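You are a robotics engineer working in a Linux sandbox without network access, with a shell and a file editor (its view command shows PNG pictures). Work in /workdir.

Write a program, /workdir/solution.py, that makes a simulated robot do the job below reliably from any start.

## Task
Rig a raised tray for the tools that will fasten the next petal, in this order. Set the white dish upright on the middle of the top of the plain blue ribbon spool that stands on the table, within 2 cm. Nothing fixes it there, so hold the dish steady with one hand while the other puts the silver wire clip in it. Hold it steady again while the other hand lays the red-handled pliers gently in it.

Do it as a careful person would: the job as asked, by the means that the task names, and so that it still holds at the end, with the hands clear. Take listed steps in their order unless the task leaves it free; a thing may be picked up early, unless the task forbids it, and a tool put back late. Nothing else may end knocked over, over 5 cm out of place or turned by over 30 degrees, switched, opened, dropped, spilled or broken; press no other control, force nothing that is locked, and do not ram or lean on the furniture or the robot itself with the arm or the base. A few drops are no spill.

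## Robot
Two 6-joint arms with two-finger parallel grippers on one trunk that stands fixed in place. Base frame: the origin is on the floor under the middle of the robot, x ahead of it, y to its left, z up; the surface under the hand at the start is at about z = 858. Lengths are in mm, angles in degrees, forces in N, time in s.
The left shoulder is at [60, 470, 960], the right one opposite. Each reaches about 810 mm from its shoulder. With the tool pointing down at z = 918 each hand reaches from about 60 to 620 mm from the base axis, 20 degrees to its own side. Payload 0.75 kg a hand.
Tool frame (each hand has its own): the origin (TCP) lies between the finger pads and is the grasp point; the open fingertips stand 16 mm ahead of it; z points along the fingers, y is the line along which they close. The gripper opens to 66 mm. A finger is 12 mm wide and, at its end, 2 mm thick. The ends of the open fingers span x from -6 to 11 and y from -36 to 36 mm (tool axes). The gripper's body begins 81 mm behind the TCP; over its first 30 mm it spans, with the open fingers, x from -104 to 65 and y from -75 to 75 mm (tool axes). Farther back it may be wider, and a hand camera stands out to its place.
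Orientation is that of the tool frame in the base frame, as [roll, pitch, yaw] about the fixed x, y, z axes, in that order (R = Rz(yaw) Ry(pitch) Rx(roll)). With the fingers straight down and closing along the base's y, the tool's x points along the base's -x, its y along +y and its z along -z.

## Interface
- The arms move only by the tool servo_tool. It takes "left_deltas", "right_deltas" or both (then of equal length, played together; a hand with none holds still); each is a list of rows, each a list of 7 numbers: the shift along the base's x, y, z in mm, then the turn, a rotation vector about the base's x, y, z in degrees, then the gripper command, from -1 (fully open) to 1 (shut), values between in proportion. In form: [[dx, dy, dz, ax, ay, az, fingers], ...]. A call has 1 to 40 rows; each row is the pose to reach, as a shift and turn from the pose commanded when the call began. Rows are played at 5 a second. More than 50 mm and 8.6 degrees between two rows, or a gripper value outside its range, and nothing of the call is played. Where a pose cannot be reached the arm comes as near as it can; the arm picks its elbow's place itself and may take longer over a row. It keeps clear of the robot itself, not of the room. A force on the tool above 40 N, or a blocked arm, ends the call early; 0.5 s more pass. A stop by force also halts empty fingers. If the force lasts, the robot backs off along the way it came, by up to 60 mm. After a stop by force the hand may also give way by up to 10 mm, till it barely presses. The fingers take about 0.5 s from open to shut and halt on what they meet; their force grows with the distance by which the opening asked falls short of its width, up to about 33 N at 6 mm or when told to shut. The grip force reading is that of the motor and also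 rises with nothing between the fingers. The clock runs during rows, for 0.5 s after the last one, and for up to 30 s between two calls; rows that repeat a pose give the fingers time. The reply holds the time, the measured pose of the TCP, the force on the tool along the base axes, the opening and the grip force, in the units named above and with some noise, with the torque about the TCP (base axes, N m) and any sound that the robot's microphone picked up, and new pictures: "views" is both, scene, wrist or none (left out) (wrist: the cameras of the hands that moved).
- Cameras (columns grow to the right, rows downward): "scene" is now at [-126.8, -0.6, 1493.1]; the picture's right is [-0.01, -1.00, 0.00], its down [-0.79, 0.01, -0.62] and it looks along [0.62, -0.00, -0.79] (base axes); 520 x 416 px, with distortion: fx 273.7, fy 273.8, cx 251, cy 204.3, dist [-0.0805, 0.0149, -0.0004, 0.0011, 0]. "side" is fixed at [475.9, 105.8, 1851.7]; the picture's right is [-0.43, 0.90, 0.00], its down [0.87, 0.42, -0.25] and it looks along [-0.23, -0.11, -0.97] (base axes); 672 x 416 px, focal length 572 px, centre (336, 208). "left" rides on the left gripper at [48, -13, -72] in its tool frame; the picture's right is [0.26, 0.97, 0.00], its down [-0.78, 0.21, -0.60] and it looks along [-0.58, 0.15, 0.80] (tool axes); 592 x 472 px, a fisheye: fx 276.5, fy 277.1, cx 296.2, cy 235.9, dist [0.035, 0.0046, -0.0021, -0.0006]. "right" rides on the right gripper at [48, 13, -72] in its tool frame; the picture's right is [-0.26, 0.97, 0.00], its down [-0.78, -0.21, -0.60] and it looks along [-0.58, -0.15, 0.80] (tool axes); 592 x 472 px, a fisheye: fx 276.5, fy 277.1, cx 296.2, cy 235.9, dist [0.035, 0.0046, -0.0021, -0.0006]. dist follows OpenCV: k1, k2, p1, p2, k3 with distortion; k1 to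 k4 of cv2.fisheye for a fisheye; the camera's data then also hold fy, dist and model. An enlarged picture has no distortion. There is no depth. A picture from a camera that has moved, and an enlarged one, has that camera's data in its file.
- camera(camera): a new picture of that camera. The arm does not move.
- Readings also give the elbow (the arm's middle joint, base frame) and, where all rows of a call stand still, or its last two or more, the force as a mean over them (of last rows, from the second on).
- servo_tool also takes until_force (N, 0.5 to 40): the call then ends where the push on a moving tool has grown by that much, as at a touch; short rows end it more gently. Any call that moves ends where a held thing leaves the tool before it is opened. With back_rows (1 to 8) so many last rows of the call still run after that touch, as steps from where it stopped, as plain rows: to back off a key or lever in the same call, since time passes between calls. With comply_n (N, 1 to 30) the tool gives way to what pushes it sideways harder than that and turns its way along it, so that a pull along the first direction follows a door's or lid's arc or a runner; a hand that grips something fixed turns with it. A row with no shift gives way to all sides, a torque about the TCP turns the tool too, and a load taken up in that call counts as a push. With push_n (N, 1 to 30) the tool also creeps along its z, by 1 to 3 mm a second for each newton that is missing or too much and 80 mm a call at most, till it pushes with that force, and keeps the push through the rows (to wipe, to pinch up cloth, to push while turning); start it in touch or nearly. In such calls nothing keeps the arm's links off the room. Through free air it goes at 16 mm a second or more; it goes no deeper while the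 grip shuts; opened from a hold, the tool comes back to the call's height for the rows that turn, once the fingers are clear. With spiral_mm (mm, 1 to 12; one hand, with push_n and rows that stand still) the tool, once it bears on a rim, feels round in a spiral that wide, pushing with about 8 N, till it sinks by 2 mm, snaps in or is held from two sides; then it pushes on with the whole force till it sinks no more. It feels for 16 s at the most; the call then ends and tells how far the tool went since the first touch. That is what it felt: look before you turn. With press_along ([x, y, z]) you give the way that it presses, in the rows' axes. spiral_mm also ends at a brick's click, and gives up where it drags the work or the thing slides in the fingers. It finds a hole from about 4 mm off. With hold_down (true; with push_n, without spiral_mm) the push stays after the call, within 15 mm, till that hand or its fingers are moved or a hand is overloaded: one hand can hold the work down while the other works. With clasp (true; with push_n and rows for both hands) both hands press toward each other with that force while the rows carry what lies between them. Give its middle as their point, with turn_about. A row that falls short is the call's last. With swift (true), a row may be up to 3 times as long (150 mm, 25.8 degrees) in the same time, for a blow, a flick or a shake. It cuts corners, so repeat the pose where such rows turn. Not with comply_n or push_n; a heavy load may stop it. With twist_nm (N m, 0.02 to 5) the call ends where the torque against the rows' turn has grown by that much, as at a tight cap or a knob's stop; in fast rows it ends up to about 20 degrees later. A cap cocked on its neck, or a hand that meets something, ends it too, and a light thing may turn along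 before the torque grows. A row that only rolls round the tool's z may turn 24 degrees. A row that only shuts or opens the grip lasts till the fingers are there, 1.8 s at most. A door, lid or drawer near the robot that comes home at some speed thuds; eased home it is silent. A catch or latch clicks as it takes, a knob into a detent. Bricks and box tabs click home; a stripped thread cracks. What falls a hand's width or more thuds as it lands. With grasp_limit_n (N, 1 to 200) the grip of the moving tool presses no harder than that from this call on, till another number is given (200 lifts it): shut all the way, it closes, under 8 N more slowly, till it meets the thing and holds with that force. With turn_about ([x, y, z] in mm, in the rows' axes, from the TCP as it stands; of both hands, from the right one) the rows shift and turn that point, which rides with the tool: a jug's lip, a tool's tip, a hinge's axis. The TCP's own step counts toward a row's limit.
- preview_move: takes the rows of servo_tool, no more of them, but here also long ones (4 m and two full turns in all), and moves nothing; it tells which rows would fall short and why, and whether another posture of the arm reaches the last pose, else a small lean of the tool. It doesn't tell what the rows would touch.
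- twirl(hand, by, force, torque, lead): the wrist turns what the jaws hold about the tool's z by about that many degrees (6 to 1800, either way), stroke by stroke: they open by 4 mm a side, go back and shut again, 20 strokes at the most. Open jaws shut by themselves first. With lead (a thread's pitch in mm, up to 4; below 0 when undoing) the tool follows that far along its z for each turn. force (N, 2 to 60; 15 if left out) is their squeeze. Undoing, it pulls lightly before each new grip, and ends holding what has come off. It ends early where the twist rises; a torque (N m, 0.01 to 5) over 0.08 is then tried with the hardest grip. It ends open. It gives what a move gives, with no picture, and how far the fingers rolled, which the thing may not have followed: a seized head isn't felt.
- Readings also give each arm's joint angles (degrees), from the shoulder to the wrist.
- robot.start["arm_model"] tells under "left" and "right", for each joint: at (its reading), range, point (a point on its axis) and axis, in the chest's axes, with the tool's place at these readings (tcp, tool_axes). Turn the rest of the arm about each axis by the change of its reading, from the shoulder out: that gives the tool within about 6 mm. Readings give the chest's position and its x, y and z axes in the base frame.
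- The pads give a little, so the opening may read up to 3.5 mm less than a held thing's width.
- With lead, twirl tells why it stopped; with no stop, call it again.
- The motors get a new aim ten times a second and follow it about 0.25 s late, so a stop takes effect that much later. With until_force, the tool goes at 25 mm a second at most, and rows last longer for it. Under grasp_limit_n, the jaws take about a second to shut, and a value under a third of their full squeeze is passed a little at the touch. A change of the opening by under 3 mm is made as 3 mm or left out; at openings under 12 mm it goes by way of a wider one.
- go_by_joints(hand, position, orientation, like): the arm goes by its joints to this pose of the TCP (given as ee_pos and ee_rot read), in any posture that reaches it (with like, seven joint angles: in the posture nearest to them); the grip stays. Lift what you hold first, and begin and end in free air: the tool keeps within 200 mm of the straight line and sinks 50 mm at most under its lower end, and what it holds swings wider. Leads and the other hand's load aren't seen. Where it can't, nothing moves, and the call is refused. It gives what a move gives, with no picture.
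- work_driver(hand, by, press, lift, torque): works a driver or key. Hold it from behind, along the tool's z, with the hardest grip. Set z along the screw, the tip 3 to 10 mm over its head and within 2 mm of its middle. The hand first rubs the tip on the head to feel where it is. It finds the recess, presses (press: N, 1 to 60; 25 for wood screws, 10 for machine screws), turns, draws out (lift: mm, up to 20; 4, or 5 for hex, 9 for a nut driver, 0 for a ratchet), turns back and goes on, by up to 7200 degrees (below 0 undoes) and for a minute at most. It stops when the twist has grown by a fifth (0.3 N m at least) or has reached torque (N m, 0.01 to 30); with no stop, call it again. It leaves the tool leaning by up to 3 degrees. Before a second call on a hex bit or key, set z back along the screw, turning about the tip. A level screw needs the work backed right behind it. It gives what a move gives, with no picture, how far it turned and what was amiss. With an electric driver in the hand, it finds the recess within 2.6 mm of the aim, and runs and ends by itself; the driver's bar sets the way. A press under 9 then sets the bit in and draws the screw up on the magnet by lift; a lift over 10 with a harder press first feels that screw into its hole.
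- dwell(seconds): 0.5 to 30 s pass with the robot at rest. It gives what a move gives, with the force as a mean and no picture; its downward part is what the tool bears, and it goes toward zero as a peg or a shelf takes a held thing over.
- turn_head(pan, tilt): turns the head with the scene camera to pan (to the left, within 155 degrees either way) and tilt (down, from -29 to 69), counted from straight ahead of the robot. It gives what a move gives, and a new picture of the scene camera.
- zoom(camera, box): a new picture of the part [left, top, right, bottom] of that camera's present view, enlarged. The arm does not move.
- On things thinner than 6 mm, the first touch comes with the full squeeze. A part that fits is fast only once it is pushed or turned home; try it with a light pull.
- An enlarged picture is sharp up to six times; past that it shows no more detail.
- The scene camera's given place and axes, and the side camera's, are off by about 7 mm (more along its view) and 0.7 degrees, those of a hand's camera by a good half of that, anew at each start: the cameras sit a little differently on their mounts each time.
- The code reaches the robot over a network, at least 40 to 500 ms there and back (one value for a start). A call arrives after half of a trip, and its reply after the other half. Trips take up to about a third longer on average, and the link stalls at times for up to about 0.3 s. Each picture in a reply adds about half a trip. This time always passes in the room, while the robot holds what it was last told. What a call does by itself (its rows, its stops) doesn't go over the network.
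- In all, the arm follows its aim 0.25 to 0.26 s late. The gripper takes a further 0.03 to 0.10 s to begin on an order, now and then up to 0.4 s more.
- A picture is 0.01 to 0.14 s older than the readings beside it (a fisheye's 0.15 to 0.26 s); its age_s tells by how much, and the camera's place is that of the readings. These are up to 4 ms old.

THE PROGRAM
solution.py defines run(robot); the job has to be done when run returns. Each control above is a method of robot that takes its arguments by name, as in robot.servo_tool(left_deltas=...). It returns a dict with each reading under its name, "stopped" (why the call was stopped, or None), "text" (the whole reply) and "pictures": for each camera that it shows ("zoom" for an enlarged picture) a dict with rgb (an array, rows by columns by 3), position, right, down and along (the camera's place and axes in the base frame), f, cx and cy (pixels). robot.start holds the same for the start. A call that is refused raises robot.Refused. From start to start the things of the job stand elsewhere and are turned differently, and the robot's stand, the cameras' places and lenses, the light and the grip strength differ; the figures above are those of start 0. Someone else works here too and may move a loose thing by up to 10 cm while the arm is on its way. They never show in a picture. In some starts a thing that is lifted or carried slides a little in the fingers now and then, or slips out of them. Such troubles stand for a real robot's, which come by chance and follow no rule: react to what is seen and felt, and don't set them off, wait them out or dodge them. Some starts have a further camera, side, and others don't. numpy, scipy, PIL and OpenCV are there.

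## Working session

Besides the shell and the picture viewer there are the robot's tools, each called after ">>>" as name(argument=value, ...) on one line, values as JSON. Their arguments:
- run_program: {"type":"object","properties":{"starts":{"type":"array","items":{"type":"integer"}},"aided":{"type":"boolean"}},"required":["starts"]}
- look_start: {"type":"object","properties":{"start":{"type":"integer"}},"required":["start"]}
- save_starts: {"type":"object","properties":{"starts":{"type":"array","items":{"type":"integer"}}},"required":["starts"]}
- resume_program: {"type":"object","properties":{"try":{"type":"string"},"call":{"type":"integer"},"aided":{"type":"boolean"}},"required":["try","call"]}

Start 0 reads:
time_s: 0.0
left_ee_pos: [316.1, 273.5, 1122.9]
left_ee_rot: [179.8, -0.5, 179.9]
left_ft_force: [0.4, -0.5, 0.1]
left_ft_torque: [-0.03, -0.04, 0.01]
left_grip_width: 66.0
left_gripper_force: 0.2
left_joint angles: [37.4, -5.6, 0.0, 84.3, 0.2, 101.7, 37.3]
left_elbow: [84.1, 452.1, 1264.0]
right_ee_pos: [287.6, -35.6, 1046.8]
right_ee_rot: [-179.2, -0.4, -179.9]
right_ft_force: [-0.3, -1.0, -0.1]
right_ft_torque: [-0.05, 0.02, 0.0]
right_grip_width: 66.0
right_gripper_force: 0.0
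right_joint angles: [62.3, 29.2, 0.0, 50.4, 0.0, 101.2, 62.2]
right_elbow: [151.9, -293.9, 1193.0]
chest position: [-0.0, 0.1, 960.0]
chest axes: [[1.0, -0.0002, 0.0], [0.0002, 1.0, 0.0], [0.0, 0.0, 1.0]]
head pan, tilt: [-0.4, 52.0]
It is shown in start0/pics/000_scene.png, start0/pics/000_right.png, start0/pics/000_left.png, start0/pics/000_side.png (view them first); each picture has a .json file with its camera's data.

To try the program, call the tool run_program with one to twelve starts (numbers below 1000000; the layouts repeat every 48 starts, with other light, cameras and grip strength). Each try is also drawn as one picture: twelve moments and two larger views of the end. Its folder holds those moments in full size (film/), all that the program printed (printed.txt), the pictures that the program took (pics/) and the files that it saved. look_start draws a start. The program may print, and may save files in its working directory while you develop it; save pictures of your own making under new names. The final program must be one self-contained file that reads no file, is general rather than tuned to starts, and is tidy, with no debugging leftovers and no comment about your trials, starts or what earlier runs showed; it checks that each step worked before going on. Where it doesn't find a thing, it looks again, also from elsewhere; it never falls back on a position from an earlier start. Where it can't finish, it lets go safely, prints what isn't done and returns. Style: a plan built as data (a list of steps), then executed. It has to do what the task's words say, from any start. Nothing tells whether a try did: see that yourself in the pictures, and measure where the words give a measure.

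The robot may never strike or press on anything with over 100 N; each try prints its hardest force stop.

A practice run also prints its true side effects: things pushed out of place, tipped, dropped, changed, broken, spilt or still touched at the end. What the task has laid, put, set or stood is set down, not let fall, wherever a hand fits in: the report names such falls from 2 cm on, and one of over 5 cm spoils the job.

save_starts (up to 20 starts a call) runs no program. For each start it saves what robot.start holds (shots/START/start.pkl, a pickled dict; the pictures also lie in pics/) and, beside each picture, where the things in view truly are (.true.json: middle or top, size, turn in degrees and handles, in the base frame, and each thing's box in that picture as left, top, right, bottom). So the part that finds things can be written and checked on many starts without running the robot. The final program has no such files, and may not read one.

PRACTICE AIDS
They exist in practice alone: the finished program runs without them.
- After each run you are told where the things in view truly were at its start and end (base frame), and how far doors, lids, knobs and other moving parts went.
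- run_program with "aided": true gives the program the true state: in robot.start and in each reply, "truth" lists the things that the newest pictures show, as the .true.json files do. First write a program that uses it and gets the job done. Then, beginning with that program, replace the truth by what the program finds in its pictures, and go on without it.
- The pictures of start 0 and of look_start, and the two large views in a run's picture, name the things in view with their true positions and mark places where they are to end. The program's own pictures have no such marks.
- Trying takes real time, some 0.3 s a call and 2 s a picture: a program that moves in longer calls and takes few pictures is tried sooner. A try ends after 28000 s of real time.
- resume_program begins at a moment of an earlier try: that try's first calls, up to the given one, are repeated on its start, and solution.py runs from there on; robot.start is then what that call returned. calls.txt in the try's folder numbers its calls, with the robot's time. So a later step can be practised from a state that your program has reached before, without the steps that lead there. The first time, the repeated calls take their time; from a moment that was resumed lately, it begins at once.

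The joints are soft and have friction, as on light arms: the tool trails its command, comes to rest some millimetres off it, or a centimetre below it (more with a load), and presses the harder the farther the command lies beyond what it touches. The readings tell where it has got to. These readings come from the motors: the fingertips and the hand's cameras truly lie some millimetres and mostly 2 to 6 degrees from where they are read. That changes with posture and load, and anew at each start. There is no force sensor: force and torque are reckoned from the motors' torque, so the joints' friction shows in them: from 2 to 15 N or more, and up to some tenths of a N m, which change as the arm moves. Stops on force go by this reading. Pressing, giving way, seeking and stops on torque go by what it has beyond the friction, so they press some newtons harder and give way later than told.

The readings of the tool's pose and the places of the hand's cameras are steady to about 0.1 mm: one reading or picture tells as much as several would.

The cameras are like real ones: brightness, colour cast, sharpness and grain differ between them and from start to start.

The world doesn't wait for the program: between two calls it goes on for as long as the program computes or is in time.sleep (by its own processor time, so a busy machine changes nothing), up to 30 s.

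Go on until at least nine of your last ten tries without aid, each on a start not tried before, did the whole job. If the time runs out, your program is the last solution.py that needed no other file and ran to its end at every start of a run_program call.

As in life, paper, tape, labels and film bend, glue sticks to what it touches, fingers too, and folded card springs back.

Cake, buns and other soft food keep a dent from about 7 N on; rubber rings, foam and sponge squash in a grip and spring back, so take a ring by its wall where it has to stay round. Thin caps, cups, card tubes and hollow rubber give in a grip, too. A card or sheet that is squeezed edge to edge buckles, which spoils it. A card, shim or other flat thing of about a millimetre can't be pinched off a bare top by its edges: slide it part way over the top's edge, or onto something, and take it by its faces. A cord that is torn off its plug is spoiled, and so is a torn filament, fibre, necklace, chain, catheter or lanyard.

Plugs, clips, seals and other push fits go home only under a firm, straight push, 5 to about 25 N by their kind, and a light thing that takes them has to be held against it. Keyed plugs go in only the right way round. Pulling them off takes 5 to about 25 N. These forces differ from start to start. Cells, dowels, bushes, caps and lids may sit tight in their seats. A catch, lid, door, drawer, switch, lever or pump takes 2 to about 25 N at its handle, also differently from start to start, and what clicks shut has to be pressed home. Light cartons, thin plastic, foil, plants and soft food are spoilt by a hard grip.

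```bash
cd /workdir; ls -laR . | head -50; nproc; free -g; python3 -c "import numpy, scipy, cv2, PIL; print(numpy.__version__, scipy.__version__, cv2.__version__, PIL.__version__)"; pip list 2>/dev/null | head -80
```

```text
.:
total 16
drwxr-xr-x  4 agent agent 4096 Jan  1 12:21 .
drwxr-xr-x 22 root  root  4096 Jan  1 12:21 ..
drwxr-xr-x  2 agent agent 4096 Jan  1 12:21 pics
drwxr-xr-x  3 agent agent 4096 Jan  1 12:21 start0

./pics:
total 8
drwxr-xr-x 2 agent agent 4096 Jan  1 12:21 .
drwxr-xr-x 4 agent agent 4096 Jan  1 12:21 ..

./start0:
total 12
drwxr-xr-x 3 agent agent 4096 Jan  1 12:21 .
drwxr-xr-x 4 agent agent 4096 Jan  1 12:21 ..
drwxr-xr-x 2 agent agent 4096 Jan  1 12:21 pics

./start0/pics:
total 1528
drwxr-xr-x 2 agent agent   4096 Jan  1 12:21 .
drwxr-xr-x 3 agent agent   4096 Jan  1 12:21 ..
-rw-r--r-- 1 agent agent    270 Jan  1  1970 000_left.json
-rw-r--r-- 1 agent agent 400001 Jan  1  1970 000_left.png
-rw-r--r-- 1 agent agent    272 Jan  1  1970 000_right.json
-rw-r--r-- 1 agent agent 396144 Jan  1  1970 000_right.png
-rw-r--r-- 1 agent agent    273 Jan  1  1970 000_scene.json
-rw-r--r-- 1 agent agent 284982 Jan  1  1970 000_scene.png
-rw-r--r-- 1 agent agent    196 Jan  1  1970 000_side.json
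-rw-r--r-- 1 agent agent 452738 Jan  1  1970 000_side.png
2
               total        used        free      shared  buff/cache   available
Mem:               3           0           3           0           0           3
Swap:              0           0           0
2.3.5 1.16.1 4.12.0 12.3.0
```

View /workdir/start0/pics/000_scene.png

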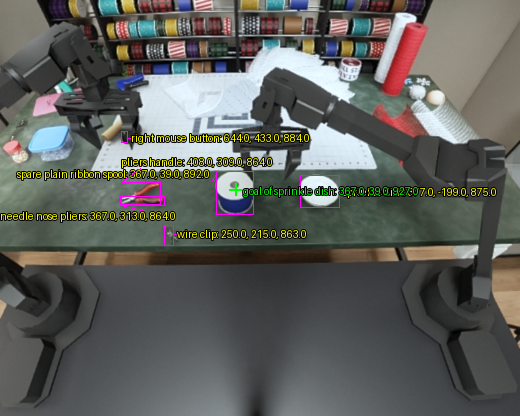

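View /workdir/start0/pics/000_right.png

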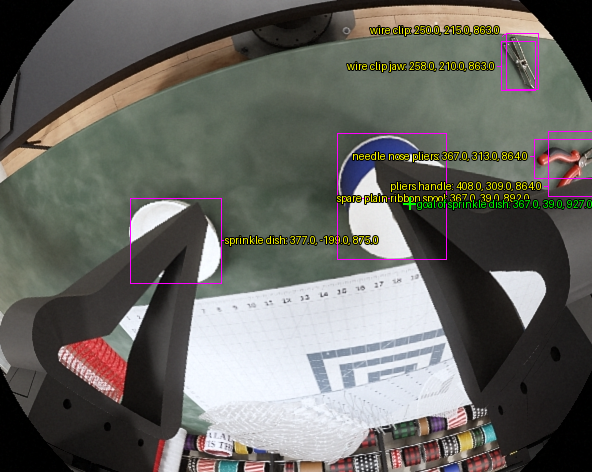

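View /workdir/start0/pics/000_left.png

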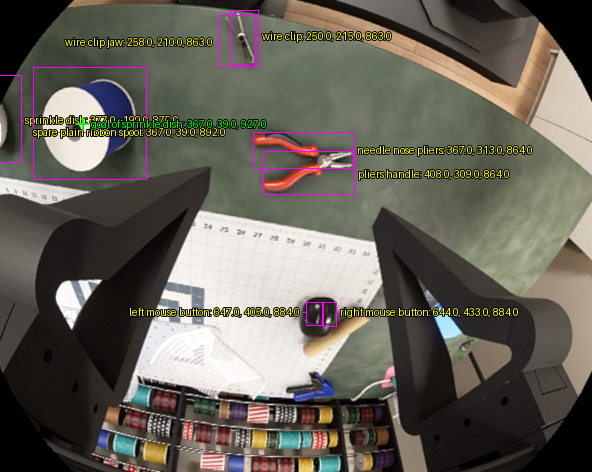

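View /workdir/start0/pics/000_side.png

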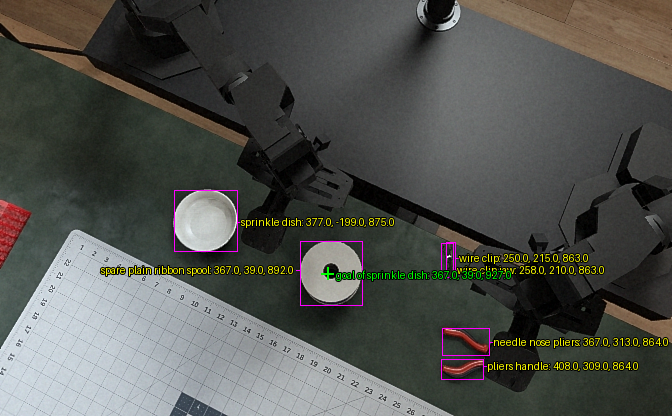

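>>> save_starts(starts=[0,1,2,3,4,5,6,7,8,9,10,11,12,13,14,15,16,17,18,19])

```text
shots/0: start.pkl, pics/000_scene.true.json, pics/000_right.true.json, pics/000_left.true.json, pics/000_side.true.json
shots/1: start.pkl, pics/000_scene.true.json, pics/000_right.true.json, pics/000_left.true.json, pics/000_side.true.json
shots/2: start.pkl, pics/000_scene.true.json, pics/000_right.true.json, pics/000_left.true.json, pics/000_side.true.json
shots/3: start.pkl, pics/000_scene.true.json, pics/000_right.true.json, pics/000_left.true.json, pics/000_side.true.json
shots/4: start.pkl, pics/000_scene.true.json, pics/000_right.true.json, pics/000_left.true.json, pics/000_side.true.json
shots/5: start.pkl, pics/000_scene.true.json, pics/000_right.true.json, pics/000_left.true.json, pics/000_side.true.json
shots/6: start.pkl, pics/000_scene.true.json, pics/000_right.true.json, pics/000_left.true.json, pics/000_side.true.json
shots/7: start.pkl, pics/000_scene.true.json, pics/000_right.true.json, pics/000_left.true.json, pics/000_side.true.json
shots/8: start.pkl, pics/000_scene.true.json, pics/000_right.true.json, pics/000_left.true.json, pics/000_side.true.json
shots/9: start.pkl, pics/000_scene.true.json, pics/000_right.true.json, pics/000_left.true.json, pics/000_side.true.json
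shots/10: start.pkl, pics/000_scene.true.json, pics/000_right.true.json, pics/000_left.true.json, pics/000_side.true.json
shots/11: start.pkl, pics/000_scene.true.json, pics/000_right.true.json, pics/000_left.true.json, pics/000_side.true.json
shots/12: start.pkl, pics/000_scene.true.json, pics/000_right.true.json, pics/000_left.true.json, pics/000_side.true.json
shots/13: start.pkl, pics/000_scene.true.json, pics/000_right.true.json, pics/000_left.true.json, pics/000_side.true.json
shots/14: start.pkl, pics/000_scene.true.json, pics/000_right.true.json, pics/000_left.true.json, pics/000_side.true.json
shots/15: start.pkl, pics/000_scene.true.json, pics/000_right.true.json, pics/000_left.true.json, pics/000_side.true.json
shots/16: start.pkl, pics/000_scene.true.json, pics/000_right.true.json, pics/000_left.true.json, pics/000_side.true.json
shots/17: start.pkl, pics/000_scene.true.json, pics/000_right.true.json, pics/000_left.true.json, pics/000_side.true.json
shots/18: start.pkl, pics/000_scene.true.json, pics/000_right.true.json, pics/000_left.true.json, pics/000_side.true.json
shots/19: start.pkl, pics/000_scene.true.json, pics/000_right.true.json, pics/000_left.true.json, pics/000_side.true.json
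```

```bash
cd /workdir; cat start0/pics/*.json; ls -R shots | head -40
```

```text
{"position": [268.2, 261.3, 1196.3], "right": [-0.2551, 0.967, 0.0049], "down": [0.781, 0.2029, 0.5907], "along": [0.5701, 0.1545, -0.8068], "f": 276.5, "cx": 296.2, "cy": 235.9, "fy": 277.1, "dist": [0.035, 0.0046, -0.0021, -0.0006], "model": "fisheye", "age_s": 0.163}{"position": [240.0, -22.5, 1119.2], "right": [0.2548, 0.9668, -0.015], "down": [0.7799, -0.1964, 0.5944], "along": [0.5717, -0.1631, -0.804], "f": 276.5, "cx": 296.2, "cy": 235.9, "fy": 277.1, "dist": [0.035, 0.0046, -0.0021, -0.0006], "model": "fisheye", "age_s": 0.251}{"position": [-126.8, -0.6, 1493.1], "right": [-0.0072, -1.0, 0.0], "down": [-0.7876, 0.0057, -0.6162], "along": [0.6162, -0.0044, -0.7876], "f": 273.7, "cx": 251.0, "cy": 204.3, "fy": 273.8, "dist": [-0.0805, 0.0149, -0.0004, 0.0011, 0], "model": "radial", "age_s": 0.026}{"position": [475.9, 105.8, 1851.7], "right": [-0.4333, 0.9013, 0.0], "down": [0.8727, 0.4195, -0.2498], "along": [-0.2252, -0.1082, -0.9683], "f": 571.5, "cx": 336.0, "cy": 208.0, "age_s": 0.062}shots:
0
1
10
11
12
13
14
15
16
17
18
19
2
3
4
5
6
7
8
9

shots/0:
pics
start.pkl

shots/0/pics:
000_left.json
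000_left.png
000_left.true.json
000_right.json
000_right.png
000_right.true.json
000_scene.json
000_scene.png
000_scene.true.json
000_side.json
000_side.png
000_side.true.json
```

>>> save_starts(starts=[20,21,22,23,24,25,26,27,28,29,30,31,32,33,34,35,36,37,38,39])

```text
shots/20: start.pkl, pics/000_scene.true.json, pics/000_right.true.json, pics/000_left.true.json, pics/000_side.true.json
shots/21: start.pkl, pics/000_scene.true.json, pics/000_right.true.json, pics/000_left.true.json, pics/000_side.true.json
shots/22: start.pkl, pics/000_scene.true.json, pics/000_right.true.json, pics/000_left.true.json, pics/000_side.true.json
shots/23: start.pkl, pics/000_scene.true.json, pics/000_right.true.json, pics/000_left.true.json, pics/000_side.true.json
shots/24: start.pkl, pics/000_scene.true.json, pics/000_right.true.json, pics/000_left.true.json, pics/000_side.true.json
shots/25: start.pkl, pics/000_scene.true.json, pics/000_right.true.json, pics/000_left.true.json, pics/000_side.true.json
shots/26: start.pkl, pics/000_scene.true.json, pics/000_right.true.json, pics/000_left.true.json, pics/000_side.true.json
shots/27: start.pkl, pics/000_scene.true.json, pics/000_right.true.json, pics/000_left.true.json, pics/000_side.true.json
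shots/28: start.pkl, pics/000_scene.true.json, pics/000_right.true.json, pics/000_left.true.json, pics/000_side.true.json
shots/29: start.pkl, pics/000_scene.true.json, pics/000_right.true.json, pics/000_left.true.json, pics/000_side.true.json
shots/30: start.pkl, pics/000_scene.true.json, pics/000_right.true.json, pics/000_left.true.json, pics/000_side.true.json
shots/31: start.pkl, pics/000_scene.true.json, pics/000_right.true.json, pics/000_left.true.json, pics/000_side.true.json
shots/32: start.pkl, pics/000_scene.true.json, pics/000_right.true.json, pics/000_left.true.json, pics/000_side.true.json
shots/33: start.pkl, pics/000_scene.true.json, pics/000_right.true.json, pics/000_left.true.json, pics/000_side.true.json
shots/34: start.pkl, pics/000_scene.true.json, pics/000_right.true.json, pics/000_left.true.json, pics/000_side.true.json
shots/35: start.pkl, pics/000_scene.true.json, pics/000_right.true.json, pics/000_left.true.json, pics/000_side.true.json
shots/36: start.pkl, pics/000_scene.true.json, pics/000_right.true.json, pics/000_left.true.json, pics/000_side.true.json
shots/37: start.pkl, pics/000_scene.true.json, pics/000_right.true.json, pics/000_left.true.json, pics/000_side.true.json
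shots/38: start.pkl, pics/000_scene.true.json, pics/000_right.true.json, pics/000_left.true.json, pics/000_side.true.json
shots/39: start.pkl, pics/000_scene.true.json, pics/000_right.true.json, pics/000_left.true.json, pics/000_side.true.json
```

```bash
cd /workdir; cat shots/0/pics/000_scene.true.json; echo; python3 -c "
import pickle
d=pickle.load(open('shots/0/start.pkl','rb'))
for k,v in d.items():
    if k=='pictures':
        for c,p in v.items(): print(c,{a:(b if a!='rgb' else b.shape) for a,b in p.items()})
    else: print(k,':',v)
"
```

```text
{"time_s": 0.0, "things": [{"name": "sprinkle dish", "centre": [377.0, -199.0, 875.0], "size": [110.0, 107.0, 33.0], "yaw": -129.0, "tilt": 0, "foot_top_z": [858.0, 891.0], "box": [300, 175, 339, 207]}, {"name": "spare plain ribbon spool", "centre": [367.0, 39.0, 892.0], "size": [100.0, 100.0, 68.0], "yaw": -179.0, "tilt": 0, "foot_top_z": [858.0, 926.0], "box": [216, 171, 253, 214]}, {"name": "wire clip", "centre": [250.0, 215.0, 863.0], "size": [62.0, 8.0, 11.0], "yaw": 33.0, "tilt": 0, "foot_top_z": [858.0, 869.0], "box": [164, 225, 173, 245]}, {"name": "needle nose pliers", "centre": [367.0, 313.0, 864.0], "size": [129.0, 39.0, 13.0], "yaw": 98.0, "tilt": 0, "foot_top_z": [858.0, 871.0], "box": [120, 196, 164, 205]}, {"name": "wire clip jaw", "centre": [258.0, 210.0, 863.0], "moves": "turns", "axis": [0.0, 0.0, -1.0], "pivot": [252.0, 211.0, 863.0], "now": -0.0, "shut_open": [0.0, 30.0]}, {"name": "pliers handle", "centre": [408.0, 309.0, 864.0], "moves": "turns", "axis": [0.0, 0.0, -1.0], "pivot": [375.0, 339.0, 864.0], "now": -0.0, "shut_open": [0.0, 17.0], "box": [121, 182, 160, 204]}, {"name": "left mouse button", "centre": [647.0, 405.0, 884.0], "moves": "slides", "axis": [0.0, 0.0, -1.0], "now": -0.0, "shut_open":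 [0.0, 1.0]}, {"name": "right mouse button", "centre": [644.0, 433.0, 884.0], "moves": "slides", "axis": [0.0, 0.0, -1.0], "now": -0.0, "shut_open": [0.0, 1.0], "box": [121, 131, 127, 142]}]}
stopped : None
text : time_s: 0.0
left_ee_pos: [316.1, 273.5, 1122.9]
left_ee_rot: [179.8, -0.5, 179.9]
left_ft_force: [0.4, -0.5, 0.1]
left_ft_torque: [-0.03, -0.04, 0.01]
left_grip_width: 66.0
left_gripper_force: 0.2
left_joint angles: [37.4, -5.6, 0.0, 84.3, 0.2, 101.7, 37.3]
left_elbow: [84.1, 452.1, 1264.0]
right_ee_pos: [287.6, -35.6, 1046.8]
right_ee_rot: [-179.2, -0.4, -179.9]
right_ft_force: [-0.3, -1.0, -0.1]
right_ft_torque: [-0.05, 0.02, 0.0]
right_grip_width: 66.0
right_gripper_force: 0.0
right_joint angles: [62.3, 29.2, 0.0, 50.4, 0.0, 101.2, 62.2]
right_elbow: [151.9, -293.9, 1193.0]
chest position: [-0.0, 0.1, 960.0]
chest axes: [[1.0, -0.0002, 0.0], [0.0002, 1.0, 0.0], [0.0, 0.0, 1.0]]
head pan, tilt: [-0.4, 52.0]
time_s : 0.0
left_ee_pos : [316.1, 273.5, 1122.9]
left_ee_rot : [179.8, -0.5, 179.9]
left_ft_force : [0.4, -0.5, 0.1]
left_ft_torque : [-0.03, -0.04, 0.01]
left_grip_width : 66.0
left_gripper_force : 0.2
left_joint angles : [37.4, -5.6, 0.0, 84.3, 0.2, 101.7, 37.3]
left_elbow : [84.1, 452.1, 1264.0]
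right_ee_pos : [287.6, -35.6, 1046.8]
right_ee_rot : [-179.2, -0.4, -179.9]
right_ft_force : [-0.3, -1.0, -0.1]
right_ft_torque : [-0.05, 0.02, 0.0]
right_grip_width : 66.0
right_gripper_force : 0.0
right_joint angles : [62.3, 29.2, 0.0, 50.4, 0.0, 101.2, 62.2]
right_elbow : [151.9, -293.9, 1193.0]
chest position : [-0.0, 0.1, 960.0]
chest axes : [[1.0, -0.0002, 0.0], [0.0002, 1.0, 0.0], [0.0, 0.0, 1.0]]
head pan, tilt : [-0.4, 52.0]
scene {'position': array([-1.2680e+02, -6.0000e-01,  1.4931e+03]), 'right': array([-0.0072, -1.    ,  0.    ]), 'down': array([-0.7876,  0.0057, -0.6162]), 'along': array([ 0.6162, -0.0044, -0.7876]), 'f': 273.7, 'cx': 251.0, 'cy': 204.3, 'fy': 273.8, 'dist': array([-0.0805,  0.0149, -0.0004,  0.0011,  0.    ]), 'model': 'radial', 'age_s': 0.026, 'rgb': (416, 520, 3)}
right {'position': array([ 240. ,  -22.5, 1119.2]), 'right': array([ 0.2548,  0.9668, -0.015 ]), 'down': array([ 0.7799, -0.1964,  0.5944]), 'along': array([ 0.5717, -0.1631, -0.804 ]), 'f': 276.5, 'cx': 296.2, 'cy': 235.9, 'fy': 277.1, 'dist': array([ 0.035 ,  0.0046, -0.0021, -0.0006]), 'model': 'fisheye', 'age_s': 0.251, 'rgb': (472, 592, 3)}
left {'position': array([ 268.2,  261.3, 1196.3]), 'right': array([-0.2551,  0.967 ,  0.0049]), 'down': array([0.781 , 0.2029, 0.5907]), 'along': array([ 0.5701,  0.1545, -0.8068]), 'f': 276.5, 'cx': 296.2, 'cy': 235.9, 'fy': 277.1, 'dist': array([ 0.035 ,  0.0046, -0.0021, -0.0006]), 'model': 'fisheye', 'age_s': 0.163, 'rgb': (472, 592, 3)}
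side {'position': array([ 475.9,  105.8, 1851.7]), 'right': array([-0.4333,  0.9013,  0.    ]), 'down': array([ 0.8727,  0.4195, -0.2498]), 'along': array([-0.2252, -0.1082, -0.9683]), 'f': 571.5, 'cx': 336.0, 'cy': 208.0, 'age_s': 0.062, 'rgb': (416, 672, 3)}
arm_model : {'left': {'at': [37.38, -5.55, 0.01, 84.33, 0.18, 101.74, 37.31], 'range': [[-175.0, 175.0], [-104.0, 70.0], [0.0, 0.0], [2.0, 178.0], [-175.0, 175.0], [-105.0, 126.0], [-175.0, 175.0]], 'point': [[60.0, 470.0, -48.0], [60.0, 470.0, 0.0], [60.0, 470.0, 0.0], [84.0, 451.6, 304.4], [239.9, 332.6, 343.3], [317.9, 273.0, 362.8], [316.9, 273.3, 258.0]], 'axis': [[0.0, 0.0, -1.0], [0.6071, 0.7947, 0.0], [0.0, 0.0, 0.0], [0.6071, 0.7947, 0.0], [-0.7795, 0.5954, -0.1947], [0.6075, 0.7943, -0.0031], [0.0091, -0.003, 1.0]], 'slides': [False, False, False, False, False, False, False], 'tcp': [316.1, 273.6, 163.0], 'tool_axes': [[-1.0, 0.0009, 0.0083], [0.0009, 1.0, 0.003], [-0.0083, 0.003, -1.0]]}, 'right': {'at': [62.34, 29.24, 0.0, 50.44, -0.01, 101.21, 62.22], 'range': [[-175.0, 175.0], [-104.0, 70.0], [0.0, 0.0], [2.0, 178.0], [-175.0, 175.0], [-105.0, 126.0], [-175.0, 175.0]], 'point': [[60.0, -470.0, -48.1], [60.0, -470.0, 0.0], [60.0, -470.0, 0.0], [152.2, -294.2, 232.7], [243.5, -119.9, 268.5], [289.2, -32.8, 286.4], [288.4, -34.2, 181.7]], 'axis': [[0.0, 0.0, 1.0], [-0.8857, 0.4643, 0.0], [0.0, 0.0, 0.0], [-0.8857, 0.4643, 0.0], [0.4568, 0.8714, 0.1792], [-0.8857, 0.4643, -0.0001], [-0.0071, -0.0138, -0.9999]], 'slides': [False, False, False, False, False, False, False], 'tcp': [287.9, -35.5, 86.7], 'tool_axes': [[-1.0, -0.0011, 0.0063], [-0.0012, 0.9999, -0.0138], [-0.0063, -0.0138, -0.9999]]}}
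```

>>> save_starts(starts=[40,41,42,43,44,45,46,47,48,49,50,51,52,53,54,55,56,57,58,59])

```text
shots/40: start.pkl, pics/000_scene.true.json, pics/000_right.true.json, pics/000_left.true.json, pics/000_side.true.json
shots/41: start.pkl, pics/000_scene.true.json, pics/000_right.true.json, pics/000_left.true.json, pics/000_side.true.json
shots/42: start.pkl, pics/000_scene.true.json, pics/000_right.true.json, pics/000_left.true.json, pics/000_side.true.json
shots/43: start.pkl, pics/000_scene.true.json, pics/000_right.true.json, pics/000_left.true.json, pics/000_side.true.json
shots/44: start.pkl, pics/000_scene.true.json, pics/000_right.true.json, pics/000_left.true.json, pics/000_side.true.json
shots/45: start.pkl, pics/000_scene.true.json, pics/000_right.true.json, pics/000_left.true.json, pics/000_side.true.json
shots/46: start.pkl, pics/000_scene.true.json, pics/000_right.true.json, pics/000_left.true.json, pics/000_side.true.json
shots/47: start.pkl, pics/000_scene.true.json, pics/000_right.true.json, pics/000_left.true.json, pics/000_side.true.json
shots/48: start.pkl, pics/000_scene.true.json, pics/000_right.true.json, pics/000_left.true.json, pics/000_side.true.json
shots/49: start.pkl, pics/000_scene.true.json, pics/000_right.true.json, pics/000_left.true.json, pics/000_side.true.json
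shots/50: start.pkl, pics/000_scene.true.json, pics/000_right.true.json, pics/000_left.true.json, pics/000_side.true.json
shots/51: start.pkl, pics/000_scene.true.json, pics/000_right.true.json, pics/000_left.true.json, pics/000_side.true.json
shots/52: start.pkl, pics/000_scene.true.json, pics/000_right.true.json, pics/000_left.true.json, pics/000_side.true.json
shots/53: start.pkl, pics/000_scene.true.json, pics/000_right.true.json, pics/000_left.true.json, pics/000_side.true.json
shots/54: start.pkl, pics/000_scene.true.json, pics/000_right.true.json, pics/000_left.true.json, pics/000_side.true.json
shots/55: start.pkl, pics/000_scene.true.json, pics/000_right.true.json, pics/000_left.true.json, pics/000_side.true.json
shots/56: start.pkl, pics/000_scene.true.json, pics/000_right.true.json, pics/000_left.true.json, pics/000_side.true.json
shots/57: start.pkl, pics/000_scene.true.json, pics/000_right.true.json, pics/000_left.true.json, pics/000_side.true.json
shots/58: start.pkl, pics/000_scene.true.json, pics/000_right.true.json, pics/000_left.true.json, pics/000_side.true.json
shots/59: start.pkl, pics/000_scene.true.json, pics/000_right.true.json, pics/000_left.true.json, pics/000_side.true.json
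```

```bash
cd /workdir; cat > summ.py <<'E'
import pickle, json, glob, os, numpy as np
for s in sorted(int(x) for x in os.listdir('shots')):
    d=pickle.load(open(f'shots/{s}/start.pkl','rb'))
    T={}
    for f in glob.glob(f'shots/{s}/pics/*.true.json'):
        for t in json.load(open(f))['things']: T[t['name']]=t
    def g(n):
        t=T.get(n)
        return 'None' if t is None else f"({t['centre'][0]:.0f},{t['centre'][1]:.0f},{t['centre'][2]:.0f}) y{t['yaw']:.0f} {[int(v) for v in t['size']]}"
    print(s,'D',g('sprinkle dish'),'S',g('spare plain ribbon spool'),'C',g('wire clip'),'P',g('needle nose pliers'), [n for n in T if n not in ('sprinkle dish','spare plain ribbon spool','wire clip','needle nose pliers','wire clip jaw','pliers handle','left mouse button','right mouse button')], 'side' in d['pictures'])
E
python3 summ.py
```

```text
0 D (377,-199,875) y-129 [110, 107, 33] S (367,39,892) y-179 [100, 100, 68] C (250,215,863) y33 [62, 8, 11] P (367,313,864) y98 [129, 39, 13] [] True
1 D (419,-184,875) y90 [110, 107, 33] S (487,12,892) y-41 [100, 100, 68] C (291,11,863) y26 [62, 8, 11] P (461,215,864) y-121 [129, 39, 13] [] True
2 D (323,-269,875) y179 [110, 107, 33] S (355,-7,892) y54 [100, 100, 68] C (352,134,863) y-33 [62, 8, 11] P (300,234,864) y164 [129, 39, 13] [] True
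3 D (313,-196,875) y81 [110, 107, 33] S (417,137,892) y-7 [100, 100, 68] C (270,36,863) y143 [62, 8, 11] P (362,305,864) y79 [129, 39, 13] ['scroll wheel', 'computer mouse'] True
4 D (299,-146,875) y-112 [110, 107, 33] S (428,28,892) y-90 [100, 100, 68] C (339,55,863) y59 [62, 8, 11] P (373,231,864) y-172 [129, 39, 13] [] True
5 D (342,-200,875) y-98 [110, 107, 33] S (422,2,892) y-21 [100, 100, 68] C (304,18,863) y74 [62, 8, 11] P (320,252,864) y55 [129, 39, 13] [] True
6 D (275,-222,875) y100 [110, 107, 33] S (439,-106,893) y-97 [100, 100, 68] C (335,26,863) y45 [62, 8, 11] P (346,248,864) y137 [129, 39, 13] ['scroll wheel', 'computer mouse'] True
7 D (281,-171,875) y-15 [110, 107, 33] S (364,2,892) y85 [100, 100, 68] C (315,254,863) y78 [62, 8, 11] P (456,260,864) y-91 [129, 39, 13] ['scroll wheel', 'computer mouse', 'blue tub lid', 'wooden dowel', 'snowflake sprinkles tub'] True
8 D (309,-199,875) y97 [110, 107, 33] S (409,50,892) y71 [100, 100, 68] C (283,223,863) y169 [62, 8, 11] P (397,330,864) y-160 [129, 39, 13] [] True
9 D (343,-197,875) y125 [110, 107, 33] S (429,27,892) y-3 [100, 100, 68] C (379,205,863) y150 [62, 8, 11] P (336,307,864) y11 [129, 39, 13] ['scroll wheel', 'computer mouse', 'wooden dowel'] True
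10 D (354,-210,875) y151 [110, 107, 33] S (313,-8,892) y80 [100, 100, 68] C (294,121,863) y56 [62, 8, 11] P (388,138,864) y128 [129, 39, 13] [] True
11 D (309,-192,875) y-28 [110, 107, 33] S (343,-9,892) y-178 [100, 100, 68] C (290,246,863) y88 [62, 8, 11] P (414,306,864) y-61 [129, 39, 13] [] True
12 D (355,-174,875) y7 [110, 107, 33] S (434,9,892) y-40 [100, 100, 68] C (303,-14,863) y177 [62, 8, 11] P (373,145,864) y18 [129, 39, 13] ['scroll wheel', 'computer mouse'] True
13 D (406,-277,875) y53 [110, 107, 33] S (402,-50,892) y-55 [100, 100, 68] C (286,95,863) y90 [62, 8, 11] P (374,141,864) y-104 [129, 39, 13] [] True
14 D (455,-284,875) y-93 [110, 107, 33] S (456,12,892) y92 [100, 100, 68] C (354,26,863) y154 [62, 8, 11] P (441,292,864) y140 [129, 39, 13] [] True
15 D (303,-101,875) y31 [110, 107, 33] S (442,-35,893) y172 [100, 100, 68] C (232,224,863) y-79 [62, 8, 11] P (400,131,864) y162 [129, 39, 13] [] True
16 D (391,-96,875) y153 [110, 107, 33] S (427,91,892) y-163 [100, 100, 68] C (255,248,863) y164 [62, 8, 11] P (348,325,864) y-108 [129, 39, 13] ['blue tub lid', 'computer mouse'] True
17 D (372,-331,875) y12 [110, 107, 33] S (340,-24,892) y23 [100, 100, 68] C (465,47,863) y82 [62, 8, 11] P (335,123,864) y-15 [129, 39, 13] [] True
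18 D (378,-168,875) y-76 [110, 107, 33] S (429,-6,892) y141 [100, 100, 68] C (313,19,863) y117 [62, 8, 11] P (282,132,864) y-53 [129, 39, 13] ['scroll wheel', 'computer mouse'] True
19 D (311,-272,875) y160 [110, 107, 33] S (374,48,892) y-157 [100, 100, 68] C (239,172,863) y75 [62, 8, 11] P (402,196,864) y11 [129, 39, 13] [] True
20 D (293,-174,875) y-127 [110, 107, 33] S (425,2,892) y-65 [100, 100, 68] C (354,113,863) y109 [62, 8, 11] P (434,233,864) y72 [129, 39, 13] [] True
21 D (379,-201,875) y0 [110, 107, 33] S (470,52,892) y-39 [100, 100, 68] C (336,123,863) y-46 [62, 8, 11] P (390,209,864) y-5 [129, 39, 13] ['scroll wheel', 'computer mouse'] True
22 D (333,-215,875) y-179 [110, 107, 33] S (424,99,892) y-175 [100, 100, 68] C (318,15,863) y95 [62, 8, 11] P (379,301,864) y97 [129, 39, 13] [] True
23 D (388,-267,875) y-167 [110, 107, 33] S (385,18,892) y111 [100, 100, 68] C (306,267,863) y-23 [62, 8, 11] P (420,352,864) y-172 [129, 39, 13] ['scroll wheel', 'computer mouse', 'wooden dowel'] True
24 D (357,-247,875) y12 [110, 107, 33] S (378,-9,892) y-26 [100, 100, 68] C (413,119,863) y127 [62, 8, 11] P (353,246,864) y82 [129, 39, 13] [] True
25 D (414,-211,875) y20 [110, 107, 33] S (422,-20,892) y7 [100, 100, 68] C (408,87,863) y-39 [62, 8, 11] P (335,265,864) y-104 [129, 39, 13] [] True
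26 D (309,-214,875) y101 [110, 107, 33] S (419,-49,892) y44 [100, 100, 68] C (281,45,863) y140 [62, 8, 11] P (342,254,864) y-112 [129, 39, 13] [] True
27 D (400,-322,875) y-149 [110, 107, 33] S (333,-67,892) y76 [100, 100, 68] C (295,163,863) y147 [62, 8, 11] P (428,222,864) y-92 [129, 39, 13] [] True
28 D (321,-250,875) y26 [110, 107, 33] S (333,26,892) y-90 [100, 100, 68] C (340,138,863) y-50 [62, 8, 11] P (464,296,865) y90 [129, 39, 13] [] True
29 D (473,-199,875) y-171 [110, 107, 33] S (490,-20,893) y-90 [100, 100, 68] C (410,20,863) y-116 [62, 8, 11] P (386,241,864) y-54 [129, 39, 13] ['scroll wheel', 'computer mouse'] True
30 D (411,-230,875) y101 [110, 107, 33] S (464,-70,892) y-108 [100, 100, 68] C (304,6,863) y65 [62, 8, 11] P (474,269,864) y58 [129, 39, 13] [] True
31 D (369,-350,875) y61 [110, 107, 33] S (487,-23,892) y98 [100, 100, 68] C (378,-51,863) y-31 [62, 8, 11] P (472,179,864) y-141 [129, 39, 13] ['scroll wheel'] True
32 D (409,-140,875) y117 [110, 107, 33] S (412,80,892) y-142 [100, 100, 68] C (311,122,863) y112 [62, 8, 11] P (283,229,864) y46 [129, 39, 13] [] True
33 D (333,-170,875) y125 [110, 107, 33] S (410,10,892) y161 [100, 100, 68] C (320,204,863) y-101 [62, 8, 11] P (469,186,864) y-80 [129, 39, 13] [] True
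34 D (398,-262,875) y173 [110, 107, 33] S (486,-15,892) y78 [100, 100, 68] C (397,-22,863) y-115 [62, 8, 11] P (412,179,864) y85 [129, 39, 13] [] True
35 D (308,-281,875) y-143 [110, 107, 33] S (333,-1,892) y-176 [100, 100, 68] C (392,113,863) y17 [62, 8, 11] P (346,273,864) y-116 [129, 39, 13] ['scroll wheel'] True
36 D (285,-108,875) y-68 [110, 107, 33] S (311,40,892) y-14 [100, 100, 68] C (279,188,863) y114 [62, 8, 11] P (434,235,864) y-74 [129, 39, 13] [] True
37 D (380,-277,875) y-124 [110, 107, 33] S (339,-42,892) y50 [100, 100, 68] C (260,55,863) y-14 [62, 8, 11] P (305,241,864) y145 [129, 39, 13] [] True
38 D (371,-114,875) y-66 [110, 107, 33] S (416,62,892) y31 [100, 100, 68] C (244,85,863) y77 [62, 8, 11] P (396,290,864) y101 [129, 39, 13] [] True
39 D (414,-128,875) y18 [110, 107, 33] S (409,19,892) y163 [100, 100, 68] C (273,50,863) y51 [62, 8, 11] P (389,292,864) y-152 [129, 39, 13] [] True
40 D (388,-332,875) y54 [110, 107, 33] S (475,-88,892) y-55 [100, 100, 68] C (340,126,863) y164 [62, 8, 11] P (412,219,864) y69 [129, 39, 13] [] True
41 D (444,-215,875) y40 [110, 107, 33] S (477,20,892) y45 [100, 100, 68] C (322,101,863) y-50 [62, 8, 11] P (379,232,864) y-48 [129, 39, 13] ['computer mouse'] True
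42 D (330,-223,875) y-92 [110, 107, 33] S (410,12,892) y-54 [100, 100, 68] C (455,164,863) y8 [62, 8, 11] P (376,350,864) y-59 [129, 39, 13] ['computer mouse'] True
43 D (374,-284,875) y147 [110, 107, 33] S (390,-98,892) y-87 [100, 100, 68] C (382,5,863) y-173 [62, 8, 11] P (366,165,864) y-91 [129, 39, 13] [] True
44 D (397,-295,875) y85 [110, 107, 33] S (341,-93,892) y-57 [100, 100, 68] C (343,50,863) y-93 [62, 8, 11] P (387,249,864) y-63 [129, 39, 13] [] True
45 D (402,-280,875) y-142 [110, 107, 33] S (450,-118,892) y-97 [100, 100, 68] C (326,8,863) y-178 [62, 8, 11] P (427,275,864) y2 [129, 39, 13] [] True
46 D (330,-163,875) y-11 [110, 107, 33] S (489,20,893) y-11 [100, 100, 68] C (380,98,863) y-56 [62, 8, 11] P (443,244,864) y-146 [129, 39, 13] [] True
47 D (423,-141,875) y91 [110, 107, 33] S (406,-14,892) y-91 [100, 100, 68] C (250,47,863) y-142 [62, 8, 11] P (433,144,864) y-121 [129, 39, 13] ['computer mouse'] True
48 D (377,-199,875) y-129 [110, 107, 33] S (367,39,892) y-179 [100, 100, 68] C (250,215,863) y33 [62, 8, 11] P (367,313,864) y98 [129, 39, 13] ['computer mouse', 'wooden dowel'] True
49 D (419,-184,875) y90 [110, 107, 33] S (487,12,892) y-41 [100, 100, 68] C (291,11,863) y26 [62, 8, 11] P (461,215,864) y-121 [129, 39, 13] [] True
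50 D (323,-269,875) y179 [110, 107, 33] S (355,-7,892) y54 [100, 100, 68] C (352,134,863) y-33 [62, 8, 11] P (300,234,864) y164 [129, 39, 13] [] True
51 D (313,-196,875) y81 [110, 107, 33] S (417,137,892) y-7 [100, 100, 68] C (270,36,863) y143 [62, 8, 11] P (362,305,864) y79 [129, 39, 13] ['scroll wheel'] True
52 D (299,-146,875) y-112 [110, 107, 33] S (428,28,892) y-90 [100, 100, 68] C (339,55,863) y59 [62, 8, 11] P (373,231,864) y-172 [129, 39, 13] ['scroll wheel', 'computer mouse', 'wooden dowel'] True
53 D (342,-200,875) y-98 [110, 107, 33] S (422,2,892) y-21 [100, 100, 68] C (304,18,863) y74 [62, 8, 11] P (320,252,864) y55 [129, 39, 13] ['scroll wheel'] True
54 D (275,-222,875) y100 [110, 107, 33] S (439,-106,893) y-97 [100, 100, 68] C (335,26,863) y45 [62, 8, 11] P (346,248,864) y137 [129, 39, 13] [] True
55 D (281,-171,875) y-15 [110, 107, 33] S (364,2,892) y85 [100, 100, 68] C (315,254,863) y78 [62, 8, 11] P (456,260,864) y-91 [129, 39, 13] ['scroll wheel', 'computer mouse'] True
56 D (309,-199,875) y97 [110, 107, 33] S (409,50,892) y71 [100, 100, 68] C (282,223,863) y169 [62, 8, 11] P (397,330,864) y-159 [129, 39, 13] ['computer mouse'] True
57 D (343,-197,875) y125 [110, 107, 33] S (429,27,892) y-3 [100, 100, 68] C (379,205,863) y150 [62, 8, 11] P (336,307,864) y11 [129, 39, 13] [] True
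58 D (354,-210,875) y151 [110, 107, 33] S (313,-8,892) y80 [100, 100, 68] C (294,121,863) y56 [62, 8, 11] P (388,138,864) y128 [129, 39, 13] [] True
59 D (309,-192,875) y-28 [110, 107, 33] S (343,-9,892) y-178 [100, 100, 68] C (290,246,863) y88 [62, 8, 11] P (414,306,864) y-61 [129, 39, 13] [] True
```

```bash
cd /workdir; mkdir -p v; cat > mont.py <<'E'
import sys, pickle, numpy as np, cv2
def mont(ims, cols, name, scale=1.0):
    h=max(i.shape[0] for i in ims); w=max(i.shape[1] for i in ims)
    rows=(len(ims)+cols-1)//cols
    M=np.zeros((rows*h,cols*w,3),np.uint8)
    for k,i in enumerate(ims):
        M[(k//cols)*h:(k//cols)*h+i.shape[0],(k%cols)*w:(k%cols)*w+i.shape[1]]=i
    if scale!=1: M=cv2.resize(M,None,fx=scale,fy=scale,interpolation=cv2.INTER_CUBIC if scale>1 else cv2.INTER_AREA)
    cv2.imwrite(name,M[:,:,::-1])
if __name__=='__main__':
    ims=[]
    for s in range(12):
        d=pickle.load(open(f'shots/{s}/start.pkl','rb'))
        im=d['pictures']['scene']['rgb'][:300].copy()
        cv2.putText(im,str(s),(5,20),0,0.7,(255,255,0),2)
        ims.append(im)
    mont(ims,3,'v/a.png')
E
python3 mont.py; python3 - <<'E'
import pickle
for s in range(0,20):
    d=pickle.load(open(f'/workdir/shots/{s}/start.pkl','rb'))
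    p=d['pictures']
    print(s,d['left_ee_pos'],d['right_ee_pos'],d['left_ee_rot'],d['chest position'],d['head pan, tilt'],p['scene']['position'],p['scene']['f'],p['scene']['rgb'].shape,p['left']['f'],p['left']['rgb'].shape,p['side']['position'], d['arm_model']['left']['point'][1])
E
```

```text
0 [316.1, 273.5, 1122.9] [287.6, -35.6, 1046.8] [179.8, -0.5, 179.9] [-0.0, 0.1, 960.0] [-0.4, 52.0] [-1.2680e+02 -6.0000e-01  1.4931e+03] 273.7 (416, 520, 3) 276.5 (472, 592, 3) [ 475.9  105.8 1851.7] [60.0, 470.0, 0.0]
1 [321.1, 149.4, 1047.9] [272.8, -98.4, 1097.9] [179.4, -0.5, 179.9] [0.0, -0.1, 960.0] [-11.9, 45.1] [-121.9  -18.  1503.1] 246.8 (416, 520, 3) 276.5 (472, 592, 3) [ 331.1  201.7 1788.9] [60.0, 470.0, 0.0]
2 [308.1, 175.2, 1100.9] [324.1, -143.6, 1049.3] [179.6, -0.4, 179.9] [-0.1, -0.1, 960.1] [-6.0, 51.4] [-126.7   -8.4 1493.8] 276.8 (416, 520, 3) 276.5 (472, 592, 3) [  46.6  -43.2 1798.6] [60.0, 470.0, 0.0]
3 [336.0, 249.9, 1095.1] [283.3, -60.9, 1047.3] [179.6, -0.5, 180.0] [0.1, -0.1, 960.0] [1.1, 44.8] [-119.8    1.7 1503.6] 277.4 (416, 520, 3) 276.5 (472, 592, 3) [ -10.1  155.1 1790. ] [60.0, 470.0, 0.0]
4 [303.8, 182.9, 1126.1] [334.9, -117.1, 1048.0] [179.4, -0.4, -180.0] [0.1, -0.1, 959.9] [-6.5, 50.8] [-126.1   -9.3 1494.8] 286.5 (416, 520, 3) 276.5 (472, 592, 3) [ -37.2   25.9 1716.9] [60.0, 470.0, 0.0]
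5 [312.7, 166.8, 1048.8] [279.5, -76.5, 1048.3] [179.4, -0.4, 180.0] [0.0, 0.2, 959.9] [7.3, 54.1] [-129.8    9.9 1490.1] 287.6 (416, 520, 3) 276.5 (472, 592, 3) [ 472.    56.1 1789.7] [60.0, 470.0, 0.0]
6 [323.1, 145.4, 1048.5] [322.1, -147.6, 1048.9] [179.5, -0.5, 179.9] [-0.0, -0.1, 959.9] [-10.2, 41.4] [-118.3  -16.  1508.9] 258.5 (416, 520, 3) 276.5 (472, 592, 3) [ -19.   121.5 1751.2] [60.0, 470.0, 0.0]
7 [388.9, 357.9, 1091.8] [286.4, -44.2, 1047.5] [179.7, -0.5, -180.0] [-0.0, -0.1, 959.9] [-3.9, 52.9] [-128.    -5.3 1491.8] 305.9 (416, 520, 3) 276.5 (472, 592, 3) [  76.6  236.6 1811.3] [60.0, 470.0, 0.0]
8 [299.6, 292.8, 1121.4] [285.9, -47.3, 1047.4] [179.6, -0.4, 179.9] [-0.2, -0.1, 960.0] [10.0, 58.9] [-136.    12.6 1483.9] 247.7 (416, 520, 3) 276.5 (472, 592, 3) [ 390.9  115.1 1842.6] [60.0, 470.0, 0.0]
9 [356.8, 219.4, 1049.2] [286.4, -45.5, 1047.2] [179.6, -0.4, 179.9] [0.1, 0.1, 960.0] [-0.1, 48.7] [-1.2350e+02 -1.0000e-01  1.4978e+03] 286.1 (416, 520, 3) 276.5 (472, 592, 3) [  48.4  -26.6 2159.5] [60.0, 470.0, 0.0]
10 [260.8, 127.9, 1091.1] [315.5, -161.2, 1048.9] [179.4, -0.3, 179.9] [0.1, -0.0, 960.1] [-7.1, 51.2] [-126.6  -10.  1494.3] 300.5 (416, 520, 3) 276.5 (472, 592, 3) [ 374.8 -160.1 1783.6] [60.0, 470.0, 0.0]
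11 [276.1, 222.4, 1145.8] [288.3, -31.4, 1047.0] [179.6, -0.4, 179.9] [0.1, 0.2, 959.8] [-4.1, 46.9] [-121.9   -6.1 1500.4] 246.1 (416, 520, 3) 276.5 (472, 592, 3) [ 369.3   18.2 1840.1] [60.0, 470.0, 0.0]
12 [337.1, 109.3, 1047.5] [272.2, -100.4, 1094.3] [179.4, -0.4, 180.0] [0.0, 0.0, 960.2] [-9.0, 52.4] [-128.4  -12.5 1492.4] 250.3 (416, 520, 3) 276.5 (472, 592, 3) [ 519.2  -97.3 1711. ] [60.0, 470.0, 0.0]
13 [266.9, 112.9, 1092.5] [319.2, -153.6, 1049.5] [179.4, -0.4, -180.0] [-0.1, 0.0, 960.1] [2.1, 46.0] [-121.     3.2 1501.7] 289.5 (416, 520, 3) 276.5 (472, 592, 3) [ 543.6 -106.2 2168.8] [60.0, 470.0, 0.0]
14 [328.2, 133.9, 1048.3] [320.8, -149.8, 1048.7] [179.4, -0.4, 179.9] [0.2, -0.0, 960.1] [-2.1, 43.9] [-119.    -3.2 1504.9] 303.9 (416, 520, 3) 276.5 (472, 592, 3) [ 372.3 -162.3 1876.4] [60.0, 470.0, 0.0]
15 [316.9, 158.4, 1048.8] [282.6, -66.6, 1047.4] [179.5, -0.4, 179.9] [-0.0, -0.0, 960.0] [11.8, 56.2] [-133.2   15.4 1487.4] 256.3 (416, 520, 3) 276.5 (472, 592, 3) [ 415.  -182.2 1722. ] [60.0, 470.0, 0.0]
16 [337.2, 414.0, 1153.1] [289.2, -17.8, 1047.2] [179.8, -0.4, 180.0] [0.1, -0.0, 959.9] [4.2, 51.1] [-126.2    6.  1494.3] 256.3 (416, 520, 3) 276.5 (472, 592, 3) [ 717.4  139.  2102.2] [60.0, 470.0, 0.0]
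17 [276.8, 87.0, 1105.9] [264.4, -120.3, 1092.9] [179.4, -0.3, 179.9] [-0.2, 0.1, 960.0] [-18.4, 57.2] [-136.6  -23.4 1486. ] 275.5 (416, 520, 3) 276.5 (472, 592, 3) [ 572.6 -268.9 2124.2] [60.0, 470.0, 0.0]
18 [334.7, 116.4, 1047.4] [327.3, -136.5, 1048.7] [179.3, -0.5, 179.9] [-0.2, 0.1, 960.0] [-6.6, 58.1] [-134.3   -8.4 1485. ] 251.8 (416, 520, 3) 276.5 (472, 592, 3) [ 411.3 -196.9 2109. ] [60.0, 470.0, 0.0]
19 [303.4, 183.0, 1126.2] [268.8, -109.6, 1100.4] [179.5, -0.4, 179.9] [-0.0, -0.1, 959.9] [1.2, 52.4] [-127.3    1.6 1492.4] 263.7 (416, 520, 3) 276.5 (472, 592, 3) [ 408.6 -196.4 1799.6] [60.0, 470.0, 0.0]
```

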